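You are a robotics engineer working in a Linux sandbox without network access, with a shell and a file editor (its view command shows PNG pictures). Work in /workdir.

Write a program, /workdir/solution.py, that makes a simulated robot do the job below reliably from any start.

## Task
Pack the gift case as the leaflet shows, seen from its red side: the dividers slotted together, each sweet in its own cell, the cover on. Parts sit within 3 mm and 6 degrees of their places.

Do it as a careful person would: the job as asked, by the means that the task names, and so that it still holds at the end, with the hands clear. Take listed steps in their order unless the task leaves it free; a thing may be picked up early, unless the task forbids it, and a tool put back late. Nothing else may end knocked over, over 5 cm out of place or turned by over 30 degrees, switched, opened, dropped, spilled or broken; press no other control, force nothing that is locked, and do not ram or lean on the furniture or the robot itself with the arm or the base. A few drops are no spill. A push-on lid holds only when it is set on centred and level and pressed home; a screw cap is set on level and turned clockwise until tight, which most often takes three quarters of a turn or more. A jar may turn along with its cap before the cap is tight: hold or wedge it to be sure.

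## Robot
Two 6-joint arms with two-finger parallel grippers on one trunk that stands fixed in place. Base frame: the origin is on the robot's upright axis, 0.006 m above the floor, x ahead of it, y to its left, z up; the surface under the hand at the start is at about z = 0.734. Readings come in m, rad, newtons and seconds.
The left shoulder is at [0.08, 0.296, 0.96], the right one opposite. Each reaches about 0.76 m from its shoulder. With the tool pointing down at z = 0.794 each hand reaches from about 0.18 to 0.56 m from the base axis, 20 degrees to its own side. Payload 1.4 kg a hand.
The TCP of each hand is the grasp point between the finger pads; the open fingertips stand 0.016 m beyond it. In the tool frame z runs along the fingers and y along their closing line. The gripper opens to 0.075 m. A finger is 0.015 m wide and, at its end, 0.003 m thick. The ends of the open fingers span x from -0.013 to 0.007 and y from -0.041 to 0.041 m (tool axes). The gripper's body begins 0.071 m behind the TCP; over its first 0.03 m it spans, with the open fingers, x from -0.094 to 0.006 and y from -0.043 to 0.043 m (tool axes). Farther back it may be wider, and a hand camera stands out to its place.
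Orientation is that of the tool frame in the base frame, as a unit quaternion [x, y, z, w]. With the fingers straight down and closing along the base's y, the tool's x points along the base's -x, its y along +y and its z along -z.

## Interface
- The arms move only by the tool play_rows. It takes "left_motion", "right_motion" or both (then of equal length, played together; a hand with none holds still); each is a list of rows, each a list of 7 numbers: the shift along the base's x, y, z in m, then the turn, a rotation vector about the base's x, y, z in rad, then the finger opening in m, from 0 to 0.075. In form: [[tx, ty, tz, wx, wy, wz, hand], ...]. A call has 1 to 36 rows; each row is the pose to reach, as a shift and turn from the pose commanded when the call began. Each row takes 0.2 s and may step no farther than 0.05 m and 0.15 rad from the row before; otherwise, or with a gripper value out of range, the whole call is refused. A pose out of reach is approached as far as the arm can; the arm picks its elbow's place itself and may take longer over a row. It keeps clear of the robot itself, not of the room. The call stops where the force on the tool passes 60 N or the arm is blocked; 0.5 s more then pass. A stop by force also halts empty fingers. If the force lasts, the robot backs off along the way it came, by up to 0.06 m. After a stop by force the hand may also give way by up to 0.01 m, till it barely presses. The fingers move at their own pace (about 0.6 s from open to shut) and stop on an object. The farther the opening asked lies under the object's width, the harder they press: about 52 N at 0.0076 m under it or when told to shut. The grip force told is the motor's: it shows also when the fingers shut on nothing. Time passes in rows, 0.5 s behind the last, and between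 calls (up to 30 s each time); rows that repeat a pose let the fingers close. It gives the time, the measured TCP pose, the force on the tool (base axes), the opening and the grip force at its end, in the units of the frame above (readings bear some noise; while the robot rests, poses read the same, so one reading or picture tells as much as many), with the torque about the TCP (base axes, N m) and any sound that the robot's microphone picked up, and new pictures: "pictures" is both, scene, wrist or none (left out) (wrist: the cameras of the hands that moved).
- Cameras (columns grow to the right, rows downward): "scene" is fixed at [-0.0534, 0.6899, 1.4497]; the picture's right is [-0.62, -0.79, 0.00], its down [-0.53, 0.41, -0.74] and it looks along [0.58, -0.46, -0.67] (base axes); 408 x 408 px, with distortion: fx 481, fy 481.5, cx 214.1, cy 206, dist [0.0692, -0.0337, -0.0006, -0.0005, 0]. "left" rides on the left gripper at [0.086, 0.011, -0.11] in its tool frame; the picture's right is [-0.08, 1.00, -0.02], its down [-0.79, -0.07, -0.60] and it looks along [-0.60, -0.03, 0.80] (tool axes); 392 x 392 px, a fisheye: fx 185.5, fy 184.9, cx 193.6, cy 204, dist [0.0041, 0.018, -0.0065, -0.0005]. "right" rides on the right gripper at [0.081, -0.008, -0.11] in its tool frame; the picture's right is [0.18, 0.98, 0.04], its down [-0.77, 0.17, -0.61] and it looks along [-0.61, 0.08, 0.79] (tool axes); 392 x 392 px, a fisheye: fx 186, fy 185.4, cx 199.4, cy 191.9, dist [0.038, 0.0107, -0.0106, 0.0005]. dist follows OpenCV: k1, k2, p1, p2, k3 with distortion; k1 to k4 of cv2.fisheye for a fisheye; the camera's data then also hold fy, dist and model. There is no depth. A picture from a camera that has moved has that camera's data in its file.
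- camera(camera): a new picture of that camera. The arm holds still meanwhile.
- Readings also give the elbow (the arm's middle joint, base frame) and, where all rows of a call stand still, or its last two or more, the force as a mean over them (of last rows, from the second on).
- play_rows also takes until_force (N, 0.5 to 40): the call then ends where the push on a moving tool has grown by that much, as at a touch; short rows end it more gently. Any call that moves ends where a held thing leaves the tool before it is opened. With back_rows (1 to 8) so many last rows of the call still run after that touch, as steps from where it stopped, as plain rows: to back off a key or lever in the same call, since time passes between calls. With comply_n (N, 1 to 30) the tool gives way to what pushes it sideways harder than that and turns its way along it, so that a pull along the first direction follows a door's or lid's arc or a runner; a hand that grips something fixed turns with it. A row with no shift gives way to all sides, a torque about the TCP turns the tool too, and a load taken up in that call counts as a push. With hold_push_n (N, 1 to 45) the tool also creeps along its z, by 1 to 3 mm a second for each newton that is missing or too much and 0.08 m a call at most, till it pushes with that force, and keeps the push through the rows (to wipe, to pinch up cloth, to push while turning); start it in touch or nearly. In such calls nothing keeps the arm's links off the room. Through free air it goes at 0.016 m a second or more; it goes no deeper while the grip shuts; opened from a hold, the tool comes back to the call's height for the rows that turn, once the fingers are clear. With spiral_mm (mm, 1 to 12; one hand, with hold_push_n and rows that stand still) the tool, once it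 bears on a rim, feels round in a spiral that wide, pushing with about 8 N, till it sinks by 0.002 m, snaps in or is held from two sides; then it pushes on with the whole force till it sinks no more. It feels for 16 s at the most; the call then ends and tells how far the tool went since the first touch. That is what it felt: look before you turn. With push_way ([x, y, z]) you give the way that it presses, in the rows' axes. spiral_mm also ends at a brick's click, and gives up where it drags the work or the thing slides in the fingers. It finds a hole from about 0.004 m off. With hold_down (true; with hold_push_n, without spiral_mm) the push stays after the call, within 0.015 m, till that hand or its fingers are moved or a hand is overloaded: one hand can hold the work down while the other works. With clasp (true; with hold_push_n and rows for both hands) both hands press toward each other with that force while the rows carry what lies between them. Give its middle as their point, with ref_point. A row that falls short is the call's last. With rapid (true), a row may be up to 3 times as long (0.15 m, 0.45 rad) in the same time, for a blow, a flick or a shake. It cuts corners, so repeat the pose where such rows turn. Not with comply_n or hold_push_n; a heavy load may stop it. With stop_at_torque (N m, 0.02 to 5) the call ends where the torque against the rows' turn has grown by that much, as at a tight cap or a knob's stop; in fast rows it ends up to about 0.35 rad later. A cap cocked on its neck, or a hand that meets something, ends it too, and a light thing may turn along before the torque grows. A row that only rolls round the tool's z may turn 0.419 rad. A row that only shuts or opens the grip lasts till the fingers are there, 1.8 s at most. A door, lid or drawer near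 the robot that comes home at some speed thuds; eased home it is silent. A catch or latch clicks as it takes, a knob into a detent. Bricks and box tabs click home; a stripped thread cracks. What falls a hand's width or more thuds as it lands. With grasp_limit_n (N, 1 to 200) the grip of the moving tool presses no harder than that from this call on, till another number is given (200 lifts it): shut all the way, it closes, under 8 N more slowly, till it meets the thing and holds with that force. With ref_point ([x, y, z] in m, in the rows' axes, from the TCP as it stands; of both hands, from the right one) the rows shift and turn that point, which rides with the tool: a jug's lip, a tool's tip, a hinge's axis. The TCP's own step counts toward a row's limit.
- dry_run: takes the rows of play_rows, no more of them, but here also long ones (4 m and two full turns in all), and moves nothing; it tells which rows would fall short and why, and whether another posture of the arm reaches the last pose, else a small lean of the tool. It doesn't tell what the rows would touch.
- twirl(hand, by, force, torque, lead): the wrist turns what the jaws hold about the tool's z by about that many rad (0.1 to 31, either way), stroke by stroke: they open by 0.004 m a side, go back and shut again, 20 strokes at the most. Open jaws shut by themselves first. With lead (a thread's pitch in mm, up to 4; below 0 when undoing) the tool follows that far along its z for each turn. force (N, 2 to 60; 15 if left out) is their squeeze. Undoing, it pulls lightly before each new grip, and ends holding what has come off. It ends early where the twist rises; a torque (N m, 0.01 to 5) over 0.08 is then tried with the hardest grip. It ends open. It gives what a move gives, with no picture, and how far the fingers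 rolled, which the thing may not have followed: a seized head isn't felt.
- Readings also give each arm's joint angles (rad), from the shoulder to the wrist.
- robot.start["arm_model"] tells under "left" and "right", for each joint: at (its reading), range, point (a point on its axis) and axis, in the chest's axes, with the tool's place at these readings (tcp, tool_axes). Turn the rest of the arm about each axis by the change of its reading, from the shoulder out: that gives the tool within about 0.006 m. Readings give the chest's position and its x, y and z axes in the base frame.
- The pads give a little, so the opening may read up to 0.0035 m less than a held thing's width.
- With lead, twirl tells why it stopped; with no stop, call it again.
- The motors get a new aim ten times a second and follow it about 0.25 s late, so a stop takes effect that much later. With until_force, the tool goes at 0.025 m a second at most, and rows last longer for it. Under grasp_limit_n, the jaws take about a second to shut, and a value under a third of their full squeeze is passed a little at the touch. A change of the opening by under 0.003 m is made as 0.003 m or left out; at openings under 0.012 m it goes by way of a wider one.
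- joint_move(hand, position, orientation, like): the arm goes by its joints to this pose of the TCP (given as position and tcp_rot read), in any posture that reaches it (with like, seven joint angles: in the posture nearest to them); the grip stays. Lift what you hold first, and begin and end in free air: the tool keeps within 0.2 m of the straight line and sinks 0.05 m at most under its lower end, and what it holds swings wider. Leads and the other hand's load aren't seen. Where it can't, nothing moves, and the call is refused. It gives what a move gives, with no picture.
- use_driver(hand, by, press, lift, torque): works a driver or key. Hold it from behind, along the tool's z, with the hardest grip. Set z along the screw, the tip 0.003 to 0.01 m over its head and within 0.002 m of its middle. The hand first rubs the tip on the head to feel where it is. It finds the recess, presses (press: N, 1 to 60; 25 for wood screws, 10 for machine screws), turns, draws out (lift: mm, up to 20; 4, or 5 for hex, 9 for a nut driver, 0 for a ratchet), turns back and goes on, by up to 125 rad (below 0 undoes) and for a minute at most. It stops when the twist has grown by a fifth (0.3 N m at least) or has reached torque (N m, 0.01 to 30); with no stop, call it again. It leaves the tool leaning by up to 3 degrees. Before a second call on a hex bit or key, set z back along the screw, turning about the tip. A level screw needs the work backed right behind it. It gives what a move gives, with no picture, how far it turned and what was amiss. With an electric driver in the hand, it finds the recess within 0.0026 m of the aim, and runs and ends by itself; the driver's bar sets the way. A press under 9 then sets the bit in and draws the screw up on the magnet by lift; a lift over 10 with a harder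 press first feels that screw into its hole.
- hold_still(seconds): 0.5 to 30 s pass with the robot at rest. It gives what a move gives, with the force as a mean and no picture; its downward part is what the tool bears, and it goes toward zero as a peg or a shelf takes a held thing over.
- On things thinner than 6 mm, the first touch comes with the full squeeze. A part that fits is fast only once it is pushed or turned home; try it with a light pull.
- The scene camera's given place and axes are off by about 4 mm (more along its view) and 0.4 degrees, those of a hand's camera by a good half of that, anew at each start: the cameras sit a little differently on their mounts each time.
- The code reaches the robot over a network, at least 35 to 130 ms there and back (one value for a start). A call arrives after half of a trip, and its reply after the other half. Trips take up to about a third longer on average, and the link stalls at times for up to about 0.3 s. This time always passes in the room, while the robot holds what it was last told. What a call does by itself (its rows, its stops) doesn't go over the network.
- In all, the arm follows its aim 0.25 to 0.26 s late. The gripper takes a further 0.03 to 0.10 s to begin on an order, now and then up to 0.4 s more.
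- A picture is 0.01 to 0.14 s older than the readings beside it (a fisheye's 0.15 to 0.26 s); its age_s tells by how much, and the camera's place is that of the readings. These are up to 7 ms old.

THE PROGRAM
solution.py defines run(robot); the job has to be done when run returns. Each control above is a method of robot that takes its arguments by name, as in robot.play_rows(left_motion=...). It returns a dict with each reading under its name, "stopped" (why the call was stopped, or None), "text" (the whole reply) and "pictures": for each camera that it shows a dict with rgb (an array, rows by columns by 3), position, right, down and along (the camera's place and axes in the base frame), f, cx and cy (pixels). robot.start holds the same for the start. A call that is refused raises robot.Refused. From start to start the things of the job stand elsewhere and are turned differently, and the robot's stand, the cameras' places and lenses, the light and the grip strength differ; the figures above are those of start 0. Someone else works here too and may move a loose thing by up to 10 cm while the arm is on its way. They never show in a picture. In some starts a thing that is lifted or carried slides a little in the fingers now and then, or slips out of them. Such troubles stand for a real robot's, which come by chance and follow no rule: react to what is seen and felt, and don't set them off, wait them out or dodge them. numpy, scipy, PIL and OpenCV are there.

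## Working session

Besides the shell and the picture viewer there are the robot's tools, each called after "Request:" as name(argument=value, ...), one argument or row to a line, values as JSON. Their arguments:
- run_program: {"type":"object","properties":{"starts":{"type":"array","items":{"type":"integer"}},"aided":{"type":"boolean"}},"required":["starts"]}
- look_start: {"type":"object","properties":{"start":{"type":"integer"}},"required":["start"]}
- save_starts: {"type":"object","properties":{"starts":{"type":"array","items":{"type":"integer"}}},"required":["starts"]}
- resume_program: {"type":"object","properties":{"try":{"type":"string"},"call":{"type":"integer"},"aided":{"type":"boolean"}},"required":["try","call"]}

Start 0 reads:
clock: 0.0
left_position: [0.3116, 0.2442, 0.9843]
left_tcp_rot: [0.0, 1.0, 0.002, 0.003]
left_ft_force: [0.6, -0.1, 0.1]
left_ft_torque: [-0.01, 0.03, 0.0]
left_grip_width: 0.0749
left_gripper_force: 0.1
left_joint angles: [0.188, 0.105, 0.0, 1.696, 1.335, 1.574, 0.188]
left_elbow: [0.1071, 0.291, 1.2229]
right_position: [0.2722, -0.0017, 0.9502]
right_tcp_rot: [-0.003, 1.0, 0.002, -0.003]
right_ft_force: [-0.4, 0.1, 1.1]
right_ft_torque: [-0.02, -0.01, -0.02]
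right_grip_width: 0.0749
right_gripper_force: 0.1
right_joint angles: [0.859, 0.476, 0.0, 1.351, 1.314, 1.564, 0.853]
right_elbow: [0.1521, -0.1929, 1.1951]
chest position: [-0.0, -0.0001, 0.9601]
chest axes: [[1.0, -0.0003, 0.0], [0.0003, 1.0, 0.0], [0.0, 0.0, 1.0]]
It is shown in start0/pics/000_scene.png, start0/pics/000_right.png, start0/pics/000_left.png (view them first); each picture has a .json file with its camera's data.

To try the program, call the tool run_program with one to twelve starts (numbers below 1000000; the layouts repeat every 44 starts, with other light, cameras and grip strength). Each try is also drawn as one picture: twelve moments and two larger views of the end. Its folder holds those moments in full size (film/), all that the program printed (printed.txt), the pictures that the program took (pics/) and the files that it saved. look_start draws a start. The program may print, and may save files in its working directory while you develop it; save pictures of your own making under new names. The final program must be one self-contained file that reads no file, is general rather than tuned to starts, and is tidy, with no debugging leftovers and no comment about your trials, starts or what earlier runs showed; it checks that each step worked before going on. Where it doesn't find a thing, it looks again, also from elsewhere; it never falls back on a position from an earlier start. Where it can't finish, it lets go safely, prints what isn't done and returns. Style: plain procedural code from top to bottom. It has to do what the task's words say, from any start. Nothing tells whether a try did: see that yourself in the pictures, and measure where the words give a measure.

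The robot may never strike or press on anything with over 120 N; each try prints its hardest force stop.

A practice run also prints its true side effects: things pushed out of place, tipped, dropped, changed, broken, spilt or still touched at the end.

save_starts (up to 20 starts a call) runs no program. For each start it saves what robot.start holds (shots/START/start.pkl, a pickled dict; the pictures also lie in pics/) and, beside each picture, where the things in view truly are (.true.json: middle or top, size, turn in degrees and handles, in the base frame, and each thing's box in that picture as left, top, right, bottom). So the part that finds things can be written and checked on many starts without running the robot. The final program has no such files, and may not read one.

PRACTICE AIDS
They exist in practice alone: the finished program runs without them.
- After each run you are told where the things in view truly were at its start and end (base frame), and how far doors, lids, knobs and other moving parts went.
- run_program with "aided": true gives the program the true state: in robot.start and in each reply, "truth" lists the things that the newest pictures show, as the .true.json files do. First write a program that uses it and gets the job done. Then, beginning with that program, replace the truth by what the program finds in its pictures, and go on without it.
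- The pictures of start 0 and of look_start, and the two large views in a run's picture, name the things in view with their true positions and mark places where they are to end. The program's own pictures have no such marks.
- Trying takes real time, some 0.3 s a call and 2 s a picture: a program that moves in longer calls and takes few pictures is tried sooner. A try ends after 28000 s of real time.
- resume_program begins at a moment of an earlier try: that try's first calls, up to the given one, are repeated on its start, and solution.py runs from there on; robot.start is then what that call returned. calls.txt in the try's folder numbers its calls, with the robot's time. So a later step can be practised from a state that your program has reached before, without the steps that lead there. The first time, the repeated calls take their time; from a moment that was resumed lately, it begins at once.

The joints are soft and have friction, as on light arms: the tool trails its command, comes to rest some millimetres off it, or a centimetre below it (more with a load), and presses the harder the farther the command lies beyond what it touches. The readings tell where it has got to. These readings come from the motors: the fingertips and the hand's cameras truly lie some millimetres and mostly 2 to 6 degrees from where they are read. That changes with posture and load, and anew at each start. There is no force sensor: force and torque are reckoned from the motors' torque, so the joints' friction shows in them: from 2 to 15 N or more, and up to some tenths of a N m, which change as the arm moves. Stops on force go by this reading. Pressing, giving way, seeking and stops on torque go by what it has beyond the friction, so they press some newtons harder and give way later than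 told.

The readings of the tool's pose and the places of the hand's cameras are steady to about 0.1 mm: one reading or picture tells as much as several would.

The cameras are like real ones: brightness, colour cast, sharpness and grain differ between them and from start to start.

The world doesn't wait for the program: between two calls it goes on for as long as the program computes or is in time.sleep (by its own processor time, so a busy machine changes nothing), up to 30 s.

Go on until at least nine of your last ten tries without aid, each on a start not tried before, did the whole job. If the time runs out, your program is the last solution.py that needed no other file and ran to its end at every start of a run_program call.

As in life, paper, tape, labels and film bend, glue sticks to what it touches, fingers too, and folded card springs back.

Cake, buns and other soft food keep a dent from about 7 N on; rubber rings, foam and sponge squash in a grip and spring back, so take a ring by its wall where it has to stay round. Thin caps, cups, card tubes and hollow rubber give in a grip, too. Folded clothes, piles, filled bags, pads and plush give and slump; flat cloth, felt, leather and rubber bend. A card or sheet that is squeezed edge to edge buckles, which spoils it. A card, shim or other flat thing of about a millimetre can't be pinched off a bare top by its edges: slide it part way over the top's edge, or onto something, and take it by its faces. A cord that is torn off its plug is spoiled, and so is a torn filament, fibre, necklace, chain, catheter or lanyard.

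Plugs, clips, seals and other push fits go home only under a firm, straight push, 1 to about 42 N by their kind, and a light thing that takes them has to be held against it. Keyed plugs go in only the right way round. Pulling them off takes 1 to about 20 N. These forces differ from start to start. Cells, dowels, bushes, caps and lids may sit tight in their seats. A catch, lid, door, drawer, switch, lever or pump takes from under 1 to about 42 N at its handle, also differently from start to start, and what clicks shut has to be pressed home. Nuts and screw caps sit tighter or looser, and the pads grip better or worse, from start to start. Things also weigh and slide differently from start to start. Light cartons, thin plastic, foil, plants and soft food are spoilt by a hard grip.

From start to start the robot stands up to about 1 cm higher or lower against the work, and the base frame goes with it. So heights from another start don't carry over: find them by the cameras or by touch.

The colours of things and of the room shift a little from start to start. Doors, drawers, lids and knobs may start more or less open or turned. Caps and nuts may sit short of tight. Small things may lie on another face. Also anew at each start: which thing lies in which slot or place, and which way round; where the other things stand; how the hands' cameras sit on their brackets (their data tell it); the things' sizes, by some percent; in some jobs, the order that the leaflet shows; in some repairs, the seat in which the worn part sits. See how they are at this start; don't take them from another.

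```bash
cd /workdir && ls -laR . | head -50 && cat start0/pics/*.json; nproc; free -g; python3 -c "import cv2, scipy, numpy; print(cv2.__version__, scipy.__version__, numpy.__version__)"
```

```text
.:
total 16
drwxr-xr-x  4 agent agent 4096 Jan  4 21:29 .
drwxr-xr-x 22 root  root  4096 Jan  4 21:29 ..
drwxr-xr-x  2 agent agent 4096 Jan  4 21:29 pics
drwxr-xr-x  3 agent agent 4096 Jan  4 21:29 start0

./pics:
total 8
drwxr-xr-x 2 agent agent 4096 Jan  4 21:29 .
drwxr-xr-x 4 agent agent 4096 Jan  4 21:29 ..

./start0:
total 12
drwxr-xr-x 3 agent agent 4096 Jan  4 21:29 .
drwxr-xr-x 4 agent agent 4096 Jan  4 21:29 ..
drwxr-xr-x 2 agent agent 4096 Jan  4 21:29 pics

./start0/pics:
total 720
drwxr-xr-x 2 agent agent   4096 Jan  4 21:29 .
drwxr-xr-x 3 agent agent   4096 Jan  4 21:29 ..
-rw-r--r-- 1 agent agent    274 Jan  1  1970 000_left.json
-rw-r--r-- 1 agent agent 233596 Jan  1  1970 000_left.png
-rw-r--r-- 1 agent agent    273 Jan  1  1970 000_right.json
-rw-r--r-- 1 agent agent 206961 Jan  1  1970 000_right.png
-rw-r--r-- 1 agent agent    280 Jan  1  1970 000_scene.json
-rw-r--r-- 1 agent agent 266718 Jan  1  1970 000_scene.png
{"position": [0.2257, 0.2567, 1.0939], "right": [0.0762, 0.9969, 0.0239], "down": [0.7902, -0.075, 0.6082], "along": [0.6081, -0.0274, -0.7934], "f": 185.5, "cx": 193.6, "cy": 204.0, "fy": 184.9, "dist": [0.0041, 0.018, -0.0065, -0.0005], "model": "fisheye", "age_s": 0.229}{"position": [0.192, -0.0116, 1.0607], "right": [-0.1879, 0.9817, -0.0328], "down": [0.7769, 0.169, 0.6065], "along": [0.6009, 0.0885, -0.7944], "f": 186.0, "cx": 199.4, "cy": 191.9, "fy": 185.4, "dist": [0.038, 0.0107, -0.0106, 0.0005], "model": "fisheye", "age_s": 0.214}{"position": [-0.0534, 0.6899, 1.4497], "right": [-0.6154, -0.7882, 0.0], "down": [-0.5286, 0.4127, -0.7418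], "along": [0.5847, -0.4565, -0.6706], "f": 481.0, "cx": 214.1, "cy": 206.0, "fy": 481.5, "dist": [0.0692, -0.0337, -0.0006, -0.0005, 0], "model": "radial", "age_s": 0.036}2
               total        used        free      shared  buff/cache   available
Mem:               3           0           3           0           0           3
Swap:              0           0           0
4.12.0 1.16.1 2.3.5
```

View /workdir/start0/pics/000_scene.png

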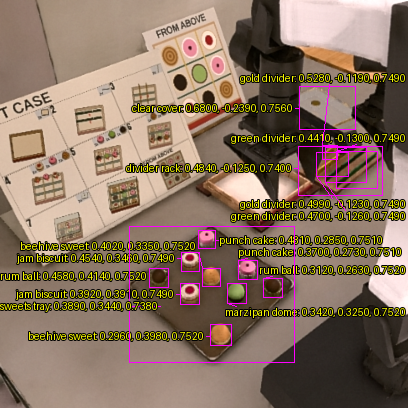

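View /workdir/start0/pics/000_right.png

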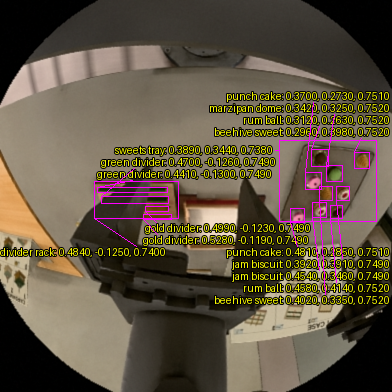

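View /workdir/start0/pics/000_left.png

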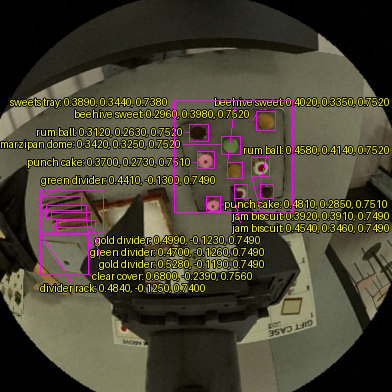

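Request:
save_starts(
  starts=[0,1,2,3,4,5,6,7,8,9,10,11,12,13,14,15,16,17,18,19],
)

```text
shots/0: start.pkl, pics/000_scene.true.json, pics/000_right.true.json, pics/000_left.true.json
shots/1: start.pkl, pics/000_scene.true.json, pics/000_right.true.json, pics/000_left.true.json
shots/2: start.pkl, pics/000_scene.true.json, pics/000_right.true.json, pics/000_left.true.json
shots/3: start.pkl, pics/000_scene.true.json, pics/000_right.true.json, pics/000_left.true.json
shots/4: start.pkl, pics/000_scene.true.json, pics/000_right.true.json, pics/000_left.true.json
shots/5: start.pkl, pics/000_scene.true.json, pics/000_right.true.json, pics/000_left.true.json
shots/6: start.pkl, pics/000_scene.true.json, pics/000_right.true.json, pics/000_left.true.json
shots/7: start.pkl, pics/000_scene.true.json, pics/000_right.true.json, pics/000_left.true.json
shots/8: start.pkl, pics/000_scene.true.json, pics/000_right.true.json, pics/000_left.true.json
shots/9: start.pkl, pics/000_scene.true.json, pics/000_right.true.json, pics/000_left.true.json
shots/10: start.pkl, pics/000_scene.true.json, pics/000_right.true.json, pics/000_left.true.json
shots/11: start.pkl, pics/000_scene.true.json, pics/000_right.true.json, pics/000_left.true.json
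shots/12: start.pkl, pics/000_scene.true.json, pics/000_right.true.json, pics/000_left.true.json
shots/13: start.pkl, pics/000_scene.true.json, pics/000_right.true.json, pics/000_left.true.json
shots/14: start.pkl, pics/000_scene.true.json, pics/000_right.true.json, pics/000_left.true.json
shots/15: start.pkl, pics/000_scene.true.json, pics/000_right.true.json, pics/000_left.true.json
shots/16: start.pkl, pics/000_scene.true.json, pics/000_right.true.json, pics/000_left.true.json
shots/17: start.pkl, pics/000_scene.true.json, pics/000_right.true.json, pics/000_left.true.json
shots/18: start.pkl, pics/000_scene.true.json, pics/000_right.true.json, pics/000_left.true.json
shots/19: start.pkl, pics/000_scene.true.json, pics/000_right.true.json, pics/000_left.true.json
```

Request:
look_start(
  start=1,
)

```text
clock: 0.0
left_position: [0.2604, 0.4694, 0.9907]
left_tcp_rot: [-0.001, 1.0, 0.009, 0.001]
left_ft_force: [0.4, -0.1, -0.4]
left_ft_torque: [0.01, 0.01, 0.01]
left_grip_width: 0.0751
left_gripper_force: 0.0
left_joint angles: [-0.599, 0.086, 0.0, 1.693, 1.351, 1.585, -0.597]
left_elbow: [0.0949, 0.3238, 1.2231]
right_position: [0.2513, -0.0965, 1.0102]
right_tcp_rot: [-0.009, 1.0, -0.006, -0.011]
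right_ft_force: [-0.1, -0.3, 0.4]
right_ft_torque: [-0.01, -0.03, -0.01]
right_grip_width: 0.0751
right_gripper_force: 0.1
right_joint angles: [0.712, 0.18, 0.0, 1.513, 1.473, 1.566, 0.695]
right_elbow: [0.111, -0.256, 1.2198]
chest position: [0.0001, 0.0, 0.9602]
chest axes: [[1.0, 0.0001, 0.0], [-0.0001, 1.0, 0.0], [0.0, 0.0, 1.0]]
pictures: runs/002_start1/pics/000_scene.png, runs/002_start1/pics/000_right.png, runs/002_start1/pics/000_left.png
```

```bash
cd /workdir && ls shots/0 shots/0/pics && cat shots/0/pics/000_scene.true.json && python3 -c "
import pickle
s=pickle.load(open('shots/0/start.pkl','rb'))
for k,v in s.items():
    if k=='pictures':
        for c,p in v.items(): print(c,{a:(b if a!='rgb' else b.shape) for a,b in p.items()})
    else: print(k,v)
"
```

```text
shots/0:
pics
start.pkl

shots/0/pics:
000_left.json
000_left.png
000_left.true.json
000_right.json
000_right.png
000_right.true.json
000_scene.json
000_scene.png
000_scene.true.json
{"time_s": 0.0, "things": [{"name": "green divider", "centre": [0.441, -0.13, 0.749], "size": [0.162, 0.003, 0.019], "yaw": -83.0, "tilt": 0, "foot_top_z": [0.74, 0.759], "box": [336, 151, 377, 188]}, {"name": "gold divider", "centre": [0.499, -0.123, 0.749], "size": [0.157, 0.003, 0.019], "yaw": -83.0, "tilt": 0, "foot_top_z": [0.739, 0.759], "box": [316, 152, 348, 176]}, {"name": "green divider", "centre": [0.47, -0.126, 0.749], "size": [0.162, 0.003, 0.019], "yaw": -83.0, "tilt": 0, "foot_top_z": [0.74, 0.759], "box": [325, 147, 366, 182]}, {"name": "gold divider", "centre": [0.528, -0.119, 0.749], "size": [0.157, 0.003, 0.019], "yaw": -83.0, "tilt": 0, "foot_top_z": [0.739, 0.759], "box": [322, 145, 337, 159]}, {"name": "beehive sweet", "centre": [0.296, 0.398, 0.752], "size": [0.034, 0.034, 0.029], "yaw": 42.0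, "tilt": 0, "foot_top_z": [0.738, 0.767], "box": [210, 324, 231, 345]}, {"name": "punch cake", "centre": [0.481, 0.285, 0.751], "size": [0.034, 0.034, 0.026], "yaw": 52.0, "tilt": 0, "foot_top_z": [0.738, 0.764], "box": [198, 230, 215, 248]}, {"name": "jam biscuit", "centre": [0.392, 0.391, 0.749], "size": [0.034, 0.034, 0.022], "yaw": -2.0, "tilt": 0, "foot_top_z": [0.738, 0.76], "box": [180, 283, 199, 304]}, {"name": "rum ball", "centre": [0.312, 0.263, 0.752], "size": [0.034, 0.034, 0.028], "yaw": 33.0, "tilt": 0, "foot_top_z": [0.738, 0.766], "box": [263, 278, 282, 297]}, {"name": "marzipan dome", "centre": [0.342, 0.325, 0.752], "size": [0.034, 0.034, 0.027], "yaw": 34.0, "tilt": 0, "foot_top_z": [0.738, 0.765], "box": [227, 283, 246, 303]}, {"name": "punch cake", "centre": [0.37, 0.273, 0.751], "size": [0.034, 0.034, 0.026], "yaw": -133.0, "tilt": 0, "foot_top_z": [0.738, 0.764], "box": [238, 260, 257, 279]}, {"name": "jam biscuit", "centre": [0.454, 0.346, 0.749], "size": [0.034, 0.034, 0.022], "yaw": 59.0, "tilt": 0, "foot_top_z": [0.738, 0.76], "box": [181, 252, 199, 271]}, {"name": "rum ball", "centre": [0.458, 0.414, 0.752], "size": [0.034, 0.034, 0.028], "yaw": 134.0, "tilt": 0, "foot_top_z": [0.738, 0.766], "box": [149, 268, 168, 287]}, {"name": "beehive sweet", "centre": [0.402, 0.335, 0.752], "size": [0.034, 0.034, 0.029], "yaw": 142.0, "tilt": 0, "foot_top_z": [0.738, 0.767], "box": [202, 268, 220, 286]}, {"name": "clear cover", "centre": [0.68, -0.239, 0.756], "size": [0.176, 0.176, 0.045], "yaw": 86.0, "tilt": 0, "foot_top_z": [0.734, 0.779], "box": [299, 86, 355, 129]}, {"name": "sweets tray", "centre": [0.389, 0.344, 0.738], "size": [0.223, 0.223, 0.008], "yaw": -82.0, "tilt": 0, "foot_top_z": [0.734, 0.742], "box": [129, 226, 294, 362]}, {"name": "divider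 rack", "centre": [0.484, -0.125, 0.74], "size": [0.193, 0.108, 0.012], "yaw": -83.0, "tilt": 0, "foot_top_z": [0.734, 0.745], "box": [298, 146, 382, 195]}]}stopped None
text clock: 0.0
left_position: [0.3116, 0.2442, 0.9843]
left_tcp_rot: [0.0, 1.0, 0.002, 0.003]
left_ft_force: [0.6, -0.1, 0.1]
left_ft_torque: [-0.01, 0.03, 0.0]
left_grip_width: 0.0749
left_gripper_force: 0.1
left_joint angles: [0.188, 0.105, 0.0, 1.696, 1.335, 1.574, 0.188]
left_elbow: [0.1071, 0.291, 1.2229]
right_position: [0.2722, -0.0017, 0.9502]
right_tcp_rot: [-0.003, 1.0, 0.002, -0.003]
right_ft_force: [-0.4, 0.1, 1.1]
right_ft_torque: [-0.02, -0.01, -0.02]
right_grip_width: 0.0749
right_gripper_force: 0.1
right_joint angles: [0.859, 0.476, 0.0, 1.351, 1.314, 1.564, 0.853]
right_elbow: [0.1521, -0.1929, 1.1951]
chest position: [-0.0, -0.0001, 0.9601]
chest axes: [[1.0, -0.0003, 0.0], [0.0003, 1.0, 0.0], [0.0, 0.0, 1.0]]
clock 0.0
left_position [0.3116, 0.2442, 0.9843]
left_tcp_rot [0.0, 1.0, 0.002, 0.003]
left_ft_force [0.6, -0.1, 0.1]
left_ft_torque [-0.01, 0.03, 0.0]
left_grip_width 0.0749
left_gripper_force 0.1
left_joint angles [0.188, 0.105, 0.0, 1.696, 1.335, 1.574, 0.188]
left_elbow [0.1071, 0.291, 1.2229]
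right_position [0.2722, -0.0017, 0.9502]
right_tcp_rot [-0.003, 1.0, 0.002, -0.003]
right_ft_force [-0.4, 0.1, 1.1]
right_ft_torque [-0.02, -0.01, -0.02]
right_grip_width 0.0749
right_gripper_force 0.1
right_joint angles [0.859, 0.476, 0.0, 1.351, 1.314, 1.564, 0.853]
right_elbow [0.1521, -0.1929, 1.1951]
chest position [-0.0, -0.0001, 0.9601]
chest axes [[1.0, -0.0003, 0.0], [0.0003, 1.0, 0.0], [0.0, 0.0, 1.0]]
scene {'position': array([-0.0534,  0.6899,  1.4497]), 'right': array([-0.6154, -0.7882,  0.    ]), 'down': array([-0.5286,  0.4127, -0.7418]), 'along': array([ 0.5847, -0.4565, -0.6706]), 'f': 481.0, 'cx': 214.1, 'cy': 206.0, 'fy': 481.5, 'dist': array([ 0.0692, -0.0337, -0.0006, -0.0005,  0.    ]), 'model': 'radial', 'age_s': 0.036, 'rgb': (408, 408, 3)}
right {'position': array([ 0.192 , -0.0116,  1.0607]), 'right': array([-0.1879,  0.9817, -0.0328]), 'down': array([0.7769, 0.169 , 0.6065]), 'along': array([ 0.6009,  0.0885, -0.7944]), 'f': 186.0, 'cx': 199.4, 'cy': 191.9, 'fy': 185.4, 'dist': array([ 0.038 ,  0.0107, -0.0106,  0.0005]), 'model': 'fisheye', 'age_s': 0.214, 'rgb': (392, 392, 3)}
left {'position': array([0.2257, 0.2567, 1.0939]), 'right': array([0.0762, 0.9969, 0.0239]), 'down': array([ 0.7902, -0.075 ,  0.6082]), 'along': array([ 0.6081, -0.0274, -0.7934]), 'f': 185.5, 'cx': 193.6, 'cy': 204.0, 'fy': 184.9, 'dist': array([ 0.0041,  0.018 , -0.0065, -0.0005]), 'model': 'fisheye', 'age_s': 0.229, 'rgb': (392, 392, 3)}
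arm_model {'left': {'at': [0.18832, 0.10472, 0.0, 1.69716, 1.33518, 1.57446, 0.18937], 'range': [[-2.58309, 3.01942], [-1.53589, 2.05949], [0.0, 0.0], [0.03491, 3.05433], [-1.53589, 1.53589], [0.03491, 3.10669], [-2.05949, 2.05949]], 'point': [[0.06, 0.3, -0.0409], [0.0796, 0.2962, 0.0], [0.0796, 0.2962, 0.0], [0.1067, 0.2911, 0.2626], [0.3545, 0.2438, 0.2649], [0.3936, 0.2364, 0.1911], [0.355, 0.2439, 0.1556]], 'axis': [[0.0, 0.0, -1.0], [0.1872, 0.9823, 0.0], [0.0, 0.0, 0.0], [0.1872, 0.9823, 0.0], [0.1872, 0.9823, 0.0], [0.9823, -0.1872, 0.0046], [-0.0052, -0.0027, 1.0]], 'slides': [False, False, False, False, False, False, False], 'tcp': [0.3117, 0.2442, 0.0244], 'tool_axes': [[-1.0, -0.0009, -0.0052], [-0.0009, 1.0, 0.0027], [0.0052, 0.0027, -1.0]]}, 'right': {'at': [0.8594, 0.47682, 0.0, 1.35106, 1.31336, 1.56451, 0.85364], 'range': [[-2.58309, 3.01942], [-1.53589, 2.05949], [0.0, 0.0], [0.03491, 3.05433], [-1.53589, 1.53589], [0.03491, 3.10669], [-2.05949, 2.05949]], 'point': [[0.06, -0.3, -0.0409], [0.073, -0.2848, 0.0], [0.073, -0.2848, 0.0], [0.1521, -0.1931, 0.2346], [0.3168, -0.002, 0.2303], [0.3426, 0.0279, 0.1563], [0.3167, -0.0019, 0.121]], 'axis': [[0.0, 0.0, 1.0], [-0.7575, 0.6528, 0.0], [0.0, 0.0, 0.0], [-0.7575, 0.6528, 0.0], [-0.7575, 0.6528, 0.0], [-0.6528, -0.7575, -0.0003], [-0.0045, 0.0043, -1.0]], 'slides': [False, False, False, False, False, False, False], 'tcp': [0.2721, -0.0015, -0.0098], 'tool_axes': [[-1.0, -0.0058, 0.0045], [-0.0058, 1.0, 0.0043], [-0.0045, 0.0043, -1.0]]}}
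```

View /workdir/runs/002_start1/pics/000_scene.png

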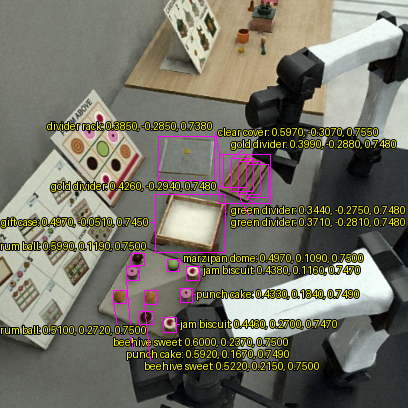

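Request:
save_starts(
  starts=[20,21,22,23,24,25,26,27,28,29,30,31,32,33,34,35,36,37,38,39],
)

```text
shots/20: start.pkl, pics/000_scene.true.json, pics/000_right.true.json, pics/000_left.true.json
shots/21: start.pkl, pics/000_scene.true.json, pics/000_right.true.json, pics/000_left.true.json
shots/22: start.pkl, pics/000_scene.true.json, pics/000_right.true.json, pics/000_left.true.json
shots/23: start.pkl, pics/000_scene.true.json, pics/000_right.true.json, pics/000_left.true.json
shots/24: start.pkl, pics/000_scene.true.json, pics/000_right.true.json, pics/000_left.true.json
shots/25: start.pkl, pics/000_scene.true.json, pics/000_right.true.json, pics/000_left.true.json
shots/26: start.pkl, pics/000_scene.true.json, pics/000_right.true.json, pics/000_left.true.json
shots/27: start.pkl, pics/000_scene.true.json, pics/000_right.true.json, pics/000_left.true.json
shots/28: start.pkl, pics/000_scene.true.json, pics/000_right.true.json, pics/000_left.true.json
shots/29: start.pkl, pics/000_scene.true.json, pics/000_right.true.json, pics/000_left.true.json
shots/30: start.pkl, pics/000_scene.true.json, pics/000_right.true.json, pics/000_left.true.json
shots/31: start.pkl, pics/000_scene.true.json, pics/000_right.true.json, pics/000_left.true.json
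shots/32: start.pkl, pics/000_scene.true.json, pics/000_right.true.json, pics/000_left.true.json
shots/33: start.pkl, pics/000_scene.true.json, pics/000_right.true.json, pics/000_left.true.json
shots/34: start.pkl, pics/000_scene.true.json, pics/000_right.true.json, pics/000_left.true.json
shots/35: start.pkl, pics/000_scene.true.json, pics/000_right.true.json, pics/000_left.true.json
shots/36: start.pkl, pics/000_scene.true.json, pics/000_right.true.json, pics/000_left.true.json
shots/37: start.pkl, pics/000_scene.true.json, pics/000_right.true.json, pics/000_left.true.json
shots/38: start.pkl, pics/000_scene.true.json, pics/000_right.true.json, pics/000_left.true.json
shots/39: start.pkl, pics/000_scene.true.json, pics/000_right.true.json, pics/000_left.true.json
```

Request:
save_starts(
  starts=[40,41,42,43,44,45,88,89],
)

```text
shots/40: start.pkl, pics/000_scene.true.json, pics/000_right.true.json, pics/000_left.true.json
shots/41: start.pkl, pics/000_scene.true.json, pics/000_right.true.json, pics/000_left.true.json
shots/42: start.pkl, pics/000_scene.true.json, pics/000_right.true.json, pics/000_left.true.json
shots/43: start.pkl, pics/000_scene.true.json, pics/000_right.true.json, pics/000_left.true.json
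shots/44: start.pkl, pics/000_scene.true.json, pics/000_right.true.json, pics/000_left.true.json
shots/45: start.pkl, pics/000_scene.true.json, pics/000_right.true.json, pics/000_left.true.json
shots/88: start.pkl, pics/000_scene.true.json, pics/000_right.true.json, pics/000_left.true.json
shots/89: start.pkl, pics/000_scene.true.json, pics/000_right.true.json, pics/000_left.true.json
```

```bash
cd /workdir && mkdir -p v && cat > mont.py <<'E'
import sys, cv2, numpy as np
def mont(ims, cols, out, scale=1.0, labels=None):
    ims=[cv2.resize(i,None,fx=scale,fy=scale,interpolation=cv2.INTER_CUBIC if scale>1 else cv2.INTER_AREA) for i in ims]
    h=max(i.shape[0] for i in ims); w=max(i.shape[1] for i in ims)
    rows=(len(ims)+cols-1)//cols
    M=np.zeros((rows*h,cols*w,3),np.uint8)
    for k,i in enumerate(ims):
        if i.ndim==2: i=cv2.cvtColor(i,cv2.COLOR_GRAY2BGR)
        r,c=divmod(k,cols); M[r*h:r*h+i.shape[0],c*w:c*w+i.shape[1]]=i
        if labels: cv2.putText(M,str(labels[k]),(c*w+3,r*h+15),0,0.5,(0,255,255),1)
    cv2.imwrite(out,M)
if __name__=='__main__':
    out=sys.argv[1]; cols=int(sys.argv[2]); sc=float(sys.argv[3]); fs=sys.argv[4:]
    mont([cv2.imread(f) for f in fs],cols,out,sc,[f.replace('shots/','').replace('/pics/','/')[-24:] for f in fs])
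E
python3 mont.py v/a.png 4 1 $(for i in $(seq 0 11); do echo shots/$i/pics/000_scene.png; done)
python3 mont.py v/b.png 1 3 shots/0/pics/000_scene.png
python3 - <<'E'
import json,pickle,numpy as np
for s in list(range(46))+[88,89]:
    T={}
    for c in ['scene','left','right']:
        for t in json.load(open(f'shots/{s}/pics/000_{c}.true.json'))['things']:
            T[(t['name'],tuple(t.get('centre',t.get('top',[0]))))]=t
    S=pickle.load(open(f'shots/{s}/start.pkl','rb'))
    o=f"{s:2d} cam{np.round(S['pictures']['scene']['position'],2)} "
    for n in ['gift case','divider rack','clear cover','sweets tray']:
        for k,t in T.items():
            if k[0]==n: o+=f" {n[-5:]} {t['centre']} {t['size'][0]} {t['yaw']:.0f} |"
    print(o, len(T), set(k[0] for k in T)-{'gift case','divider rack','clear cover','sweets tray','green divider','gold divider','beehive sweet','punch cake','jam biscuit','rum ball','marzipan dome'})
E
```

```text
 0 cam[-0.05  0.69  1.45]   rack [0.484, -0.125, 0.74] 0.193 -83 | cover [0.68, -0.239, 0.756] 0.176 86 |  tray [0.389, 0.344, 0.738] 0.223 -82 | 16 set()
 1 cam[0.26 0.63 1.69]   case [0.497, -0.051, 0.745] 0.172 -86 |  rack [0.385, -0.285, 0.738] 0.188 -103 | cover [0.597, -0.307, 0.755] 0.172 -78 | 16 set()
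 2 cam[ 0.12 -0.48  1.68]   rack [0.551, -0.265, 0.753] 0.196 -82 | cover [0.727, -0.235, 0.771] 0.18 -90 |  tray [0.505, 0.279, 0.751] 0.21 -65 | 16 set()
 3 cam[-0.22 -0.64  1.96]   rack [0.358, -0.243, 0.742] 0.194 -82 | cover [0.622, -0.302, 0.759] 0.177 -61 |  tray [0.439, 0.254, 0.74] 0.222 -117 | 16 set()
 4 cam[0.13 0.65 1.55]   rack [0.386, -0.263, 0.754] 0.207 -83 | cover [0.579, -0.281, 0.772] 0.19 -86 |  tray [0.51, 0.261, 0.752] 0.217 -82 | 16 set()
 5 cam[ 0.16 -0.43  1.73]   case [0.535, 0.072, 0.752] 0.197 -86 |  rack [0.396, -0.188, 0.744] 0.215 -113 | cover [0.634, -0.242, 0.762] 0.197 -88 | 16 set()
 6 cam[0.13 1.15 1.62]   case [0.494, -0.006, 0.759] 0.188 -96 |  rack [0.309, -0.212, 0.751] 0.206 -81 | cover [0.505, -0.29, 0.769] 0.188 -78 | 16 set()
 7 cam[0.22 0.84 1.55]   case [0.583, 0.099, 0.749] 0.196 -87 |  rack [0.481, -0.152, 0.741] 0.214 -73 | cover [0.75, -0.217, 0.759] 0.196 -78 | 16 set()
 8 cam[0.31 0.74 1.56]   rack [0.455, -0.278, 0.755] 0.188 -95 | cover [0.626, -0.275, 0.771] 0.172 -97 |  tray [0.471, 0.245, 0.753] 0.237 -94 | 16 set()
 9 cam[ 0.3  -0.83  1.51]   case [0.538, -0.111, 0.755] 0.192 -93 |  rack [0.417, -0.34, 0.747] 0.21 -111 | cover [0.616, -0.388, 0.765] 0.192 -100 | 16 set()
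10 cam[-0.43 -0.65  2.16]   case [0.502, 0.016, 0.744] 0.172 -96 |  rack [0.435, -0.188, 0.737] 0.188 -94 | cover [0.589, -0.274, 0.753] 0.172 -93 | 16 set()
11 cam[-0.19 -0.78  2.29]   case [0.467, 0.13, 0.758] 0.195 -85 |  rack [0.39, -0.139, 0.75] 0.214 -61 | cover [0.616, -0.171, 0.769] 0.195 -94 | 16 set()
12 cam[0.08 0.52 1.71]   case [0.494, -0.047, 0.762] 0.192 -97 |  rack [0.362, -0.304, 0.754] 0.209 -122 | cover [0.567, -0.337, 0.773] 0.192 -110 | 16 set()
13 cam[-0.74 -1.12  2.33]   case [0.505, 0.074, 0.75] 0.193 -87 |  rack [0.395, -0.197, 0.742] 0.211 -81 | cover [0.61, -0.142, 0.761] 0.193 -79 | 16 set()
14 cam[-0.03 -0.19  2.15]   case [0.512, -0.038, 0.753] 0.174 -88 |  rack [0.411, -0.269, 0.745] 0.19 -64 | cover [0.625, -0.249, 0.762] 0.174 -106 | 16 set()
15 cam[ 0.19 -0.16  1.88]   case [0.533, -0.011, 0.759] 0.188 -92 |  rack [0.409, -0.271, 0.751] 0.206 -88 | cover [0.63, -0.309, 0.769] 0.188 -81 | 16 set()
16 cam[-0.22  0.93  2.29]   rack [0.346, -0.208, 0.74] 0.199 -96 | cover [0.628, -0.275, 0.758] 0.182 -79 |  tray [0.431, 0.326, 0.738] 0.227 -88 | 16 set()
17 cam[-0.15  1.    2.21]   rack [0.287, -0.182, 0.737] 0.187 -96 | cover [0.474, -0.371, 0.753] 0.171 155 |  tray [0.457, 0.225, 0.735] 0.213 -122 | 16 set()
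18 cam[0.28 0.67 1.7 ]   rack [0.468, -0.252, 0.736] 0.186 -114 | cover [0.695, -0.411, 0.752] 0.171 76 |  tray [0.558, 0.232, 0.735] 0.223 -99 | 16 set()
19 cam[-0.28 -0.62  1.97]   case [0.516, -0.046, 0.763] 0.195 -86 |  rack [0.384, -0.31, 0.755] 0.213 -119 | cover [0.637, -0.335, 0.774] 0.195 -118 | 16 set()
20 cam[-0.08  0.22  2.12]   case [0.466, -0.061, 0.743] 0.171 -90 |  rack [0.395, -0.296, 0.736] 0.187 -89 | cover [0.553, -0.323, 0.752] 0.171 -92 | 16 set()
21 cam[ 0.17 -0.13  1.89]   case [0.51, -0.027, 0.763] 0.197 -90 |  rack [0.377, -0.281, 0.755] 0.215 -84 | cover [0.592, -0.333, 0.774] 0.197 -94 | 16 set()
22 cam[-0.22 -0.58  1.97]   case [0.52, 0.001, 0.747] 0.192 -90 |  rack [0.412, -0.249, 0.739] 0.21 -80 | cover [0.636, -0.308, 0.757] 0.192 -105 | 16 set()
23 cam[-0.26 -0.7   1.84]   rack [0.391, -0.288, 0.744] 0.192 -102 | cover [0.644, -0.335, 0.761] 0.175 -78 |  tray [0.505, 0.187, 0.743] 0.204 -93 | 16 set()
24 cam[0.24 0.58 1.7 ]   case [0.477, -0.072, 0.756] 0.191 -96 |  rack [0.315, -0.303, 0.749] 0.208 -102 | cover [0.517, -0.342, 0.767] 0.191 160 | 16 set()
25 cam[-0.23  1.01  1.62]   case [0.458, 0.13, 0.756] 0.181 -83 |  rack [0.365, -0.115, 0.749] 0.198 -107 | cover [0.44, 0.373, 0.766] 0.181 7 | 16 set()
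26 cam[-0.12 -0.95  2.27]   case [0.489, -0.085, 0.75] 0.173 -92 |  rack [0.422, -0.346, 0.742] 0.189 -93 | cover [0.601, -0.365, 0.759] 0.173 -88 | 16 set()
27 cam[-0.17  1.45  1.74]   case [0.522, 0.076, 0.748] 0.173 -92 |  rack [0.401, -0.167, 0.74] 0.19 -83 | cover [0.57, -0.22, 0.757] 0.173 -84 | 16 set()
28 cam[-0.19 -0.72  2.29]   rack [0.398, -0.199, 0.755] 0.197 -115 | cover [0.604, -0.185, 0.772] 0.181 -87 |  tray [0.421, 0.326, 0.753] 0.23 -67 | 16 set()
29 cam[-0.17 -0.49  1.9 ]   rack [0.39, -0.165, 0.747] 0.193 -75 | cover [0.594, -0.114, 0.764] 0.177 -84 |  tray [0.377, 0.376, 0.745] 0.236 -97 | 16 set()
30 cam[0.06 0.45 1.73]   case [0.545, -0.133, 0.755] 0.18 -95 |  rack [0.408, -0.391, 0.747] 0.196 -112 | cover [0.622, -0.514, 0.765] 0.18 -4 | 16 set()
31 cam[0.09 0.76 1.51]   rack [0.434, -0.283, 0.746] 0.207 -70 | cover [0.64, -0.245, 0.765] 0.19 -76 |  tray [0.359, 0.235, 0.744] 0.218 -110 | 16 set()
32 cam[-0.25  0.66  1.82]   case [0.48, 0.013, 0.746] 0.179 -88 | cover [0.624, -0.224, 0.756] 0.179 -86 |  tray [0.386, 0.31, 0.737] 0.213 -96 | 16 set()
33 cam[0.06 0.57 1.73]   case [0.545, 0.11, 0.747] 0.19 -87 |  rack [0.468, -0.149, 0.739] 0.207 -66 | cover [0.71, -0.175, 0.757] 0.19 -178 | 16 set()
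34 cam[ 0.14 -0.06  2.2 ]   case [0.549, -0.113, 0.753] 0.193 -93 |  rack [0.42, -0.367, 0.745] 0.21 -76 | cover [0.63, -0.348, 0.763] 0.193 -90 | 16 set()
35 cam[0.07 0.86 2.03]   case [0.501, 0.147, 0.762] 0.171 -84 | cover [0.619, -0.083, 0.771] 0.171 -180 |  tray [0.36, 0.383, 0.753] 0.232 -84 | 16 set()
36 cam[-0.31  1.82  2.04]   case [0.598, 0.049, 0.749] 0.178 -94 |  rack [0.457, -0.211, 0.742] 0.195 -93 | cover [0.653, -0.279, 0.759] 0.178 -76 | 16 set()
37 cam[ 0.1  -0.16  2.22]   case [0.566, -0.034, 0.756] 0.192 -93 |  rack [0.45, -0.261, 0.749] 0.21 -91 | cover [0.664, -0.311, 0.767] 0.192 -114 | 16 set()
38 cam[ 0.28 -0.6   1.7 ]   rack [0.432, -0.247, 0.737] 0.212 -98 | cover [0.659, -0.273, 0.756] 0.194 -169 |  tray [0.451, 0.248, 0.735] 0.207 -86 | 16 set()
39 cam[0.1  0.44 1.76]   rack [0.506, -0.287, 0.753] 0.195 -99 | cover [0.703, -0.352, 0.77] 0.178 18 | 15 set()
40 cam[-0.22 -1.24  1.97]   case [0.552, -0.085, 0.746] 0.189 -93 |  rack [0.463, -0.307, 0.739] 0.207 -104 | cover [0.679, -0.362, 0.757] 0.189 -91 | 16 set()
41 cam[-0.09 -0.85  1.76]   rack [0.49, -0.23, 0.739] 0.191 -94 | cover [0.672, -0.284, 0.756] 0.174 -82 |  tray [0.42, 0.291, 0.737] 0.211 -108 | 16 set()
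42 cam[ 0.32 -0.84  1.41]   case [0.525, -0.08, 0.76] 0.195 -90 |  rack [0.463, -0.309, 0.751] 0.214 -98 | cover [0.653, -0.322, 0.77] 0.195 -95 | 16 set()
43 cam[ 0.01 -1.16  1.15]   rack [0.394, -0.209, 0.737] 0.19 -77 | cover [0.63, -0.222, 0.754] 0.174 -101 |  tray [0.411, 0.309, 0.735] 0.232 -56 | 16 set()
44 cam[0.19 0.86 1.38]   rack [0.484, -0.125, 0.74] 0.193 -83 | cover [0.68, -0.239, 0.756] 0.176 86 |  tray [0.389, 0.344, 0.738] 0.223 -82 | 16 set()
45 cam[-0.26 -1.03  2.14]   rack [0.385, -0.285, 0.738] 0.188 -103 | cover [0.597, -0.307, 0.755] 0.172 -78 | 15 set()
88 cam[-0.36 -0.9   2.09]   case [0.545, 0.088, 0.747] 0.176 -84 | cover [0.68, -0.239, 0.756] 0.176 86 |  tray [0.389, 0.344, 0.738] 0.223 -82 | 16 set()
89 cam[ 0.02 -0.01  1.49]   rack [0.385, -0.285, 0.738] 0.188 -103 | cover [0.597, -0.307, 0.755] 0.172 -78 | 15 set()
```

View /workdir/v/a.png

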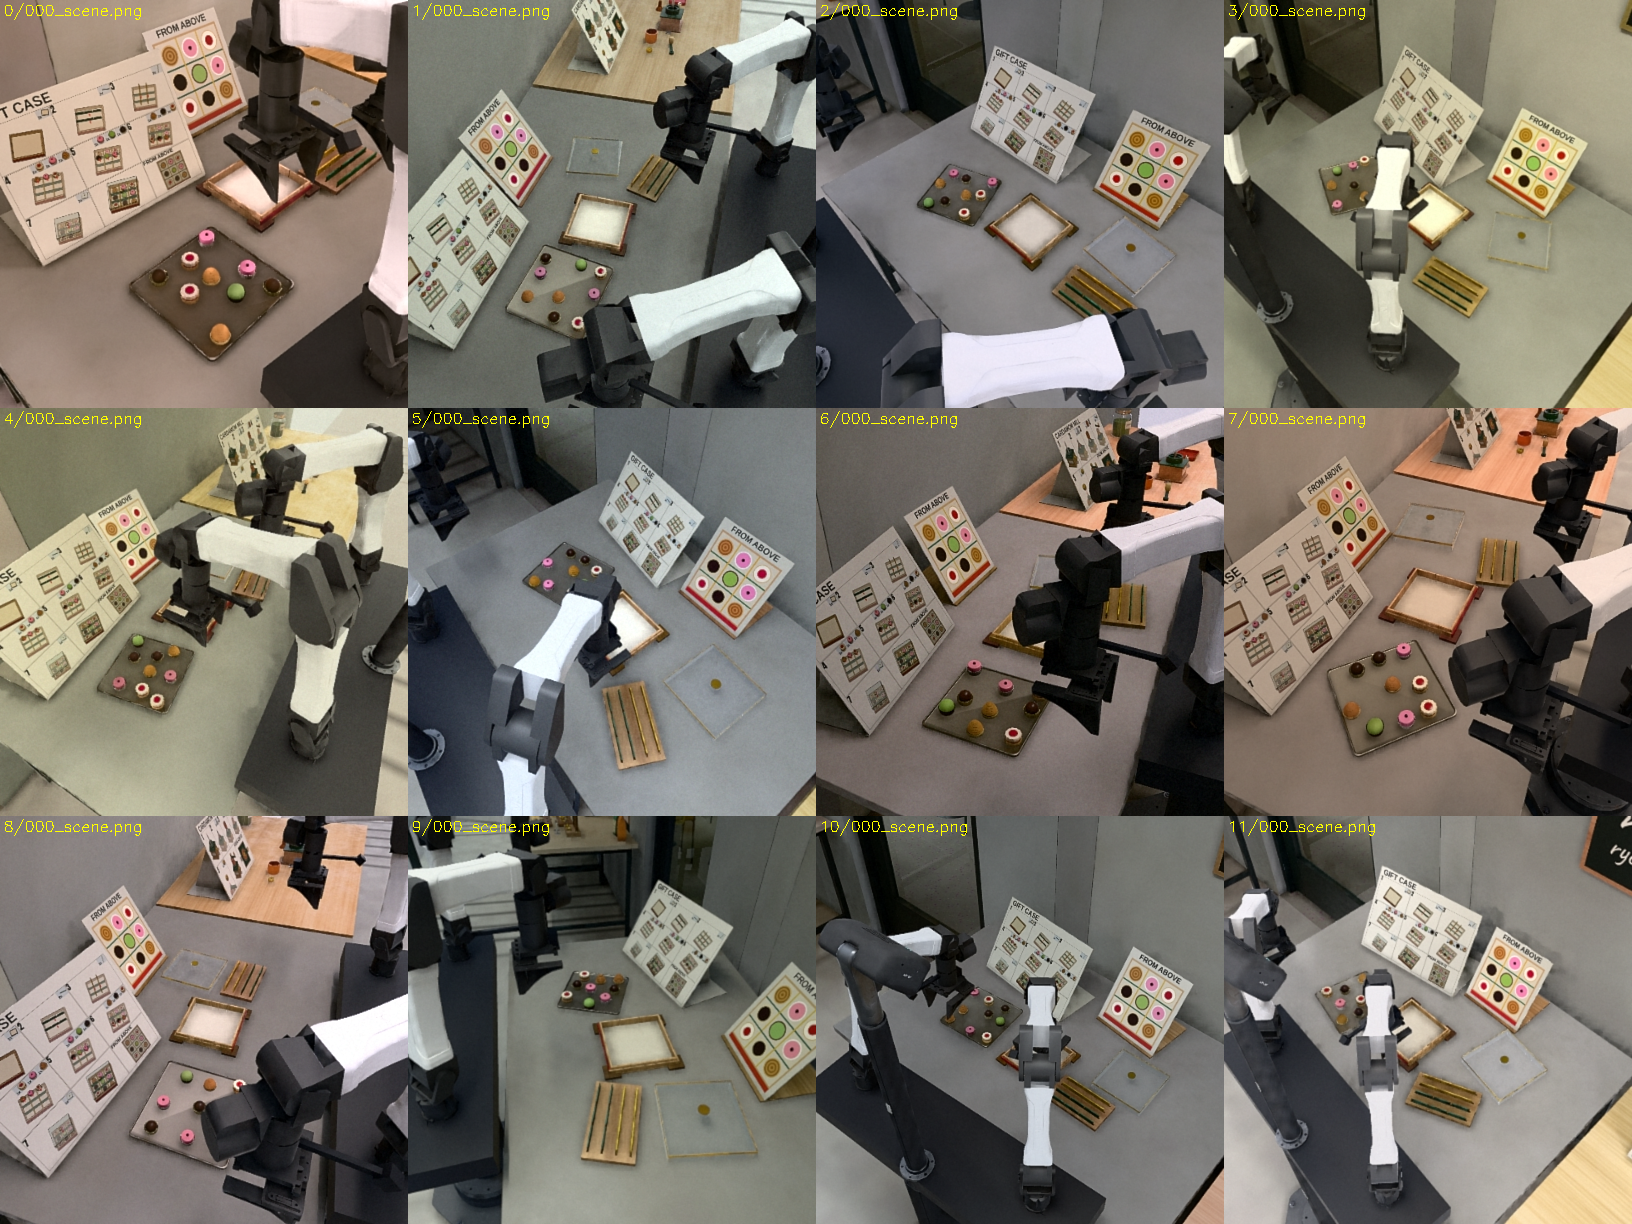

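View /workdir/v/b.png

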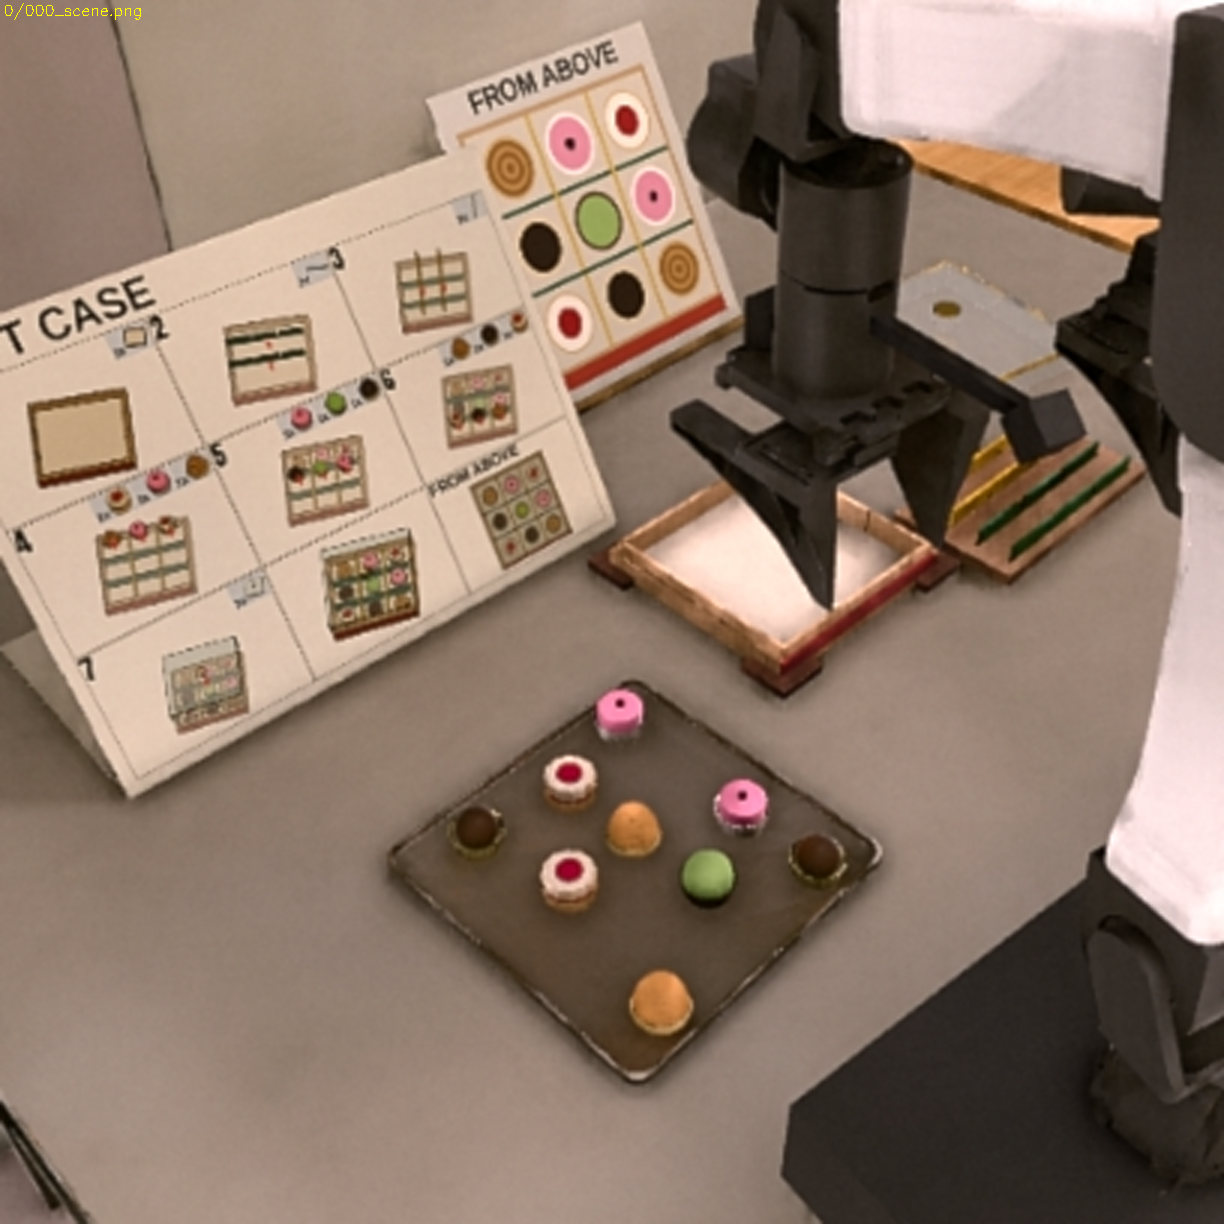

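```bash
cd /workdir && python3 mont.py v/a.png 4 1 $(for i in $(seq 12 27); do echo shots/$i/pics/000_scene.png; done); python3 mont.py v/b.png 5 1 $(for i in $(seq 28 45) 88 89; do echo shots/$i/pics/000_scene.png; done)
```

```text
(no output)
```

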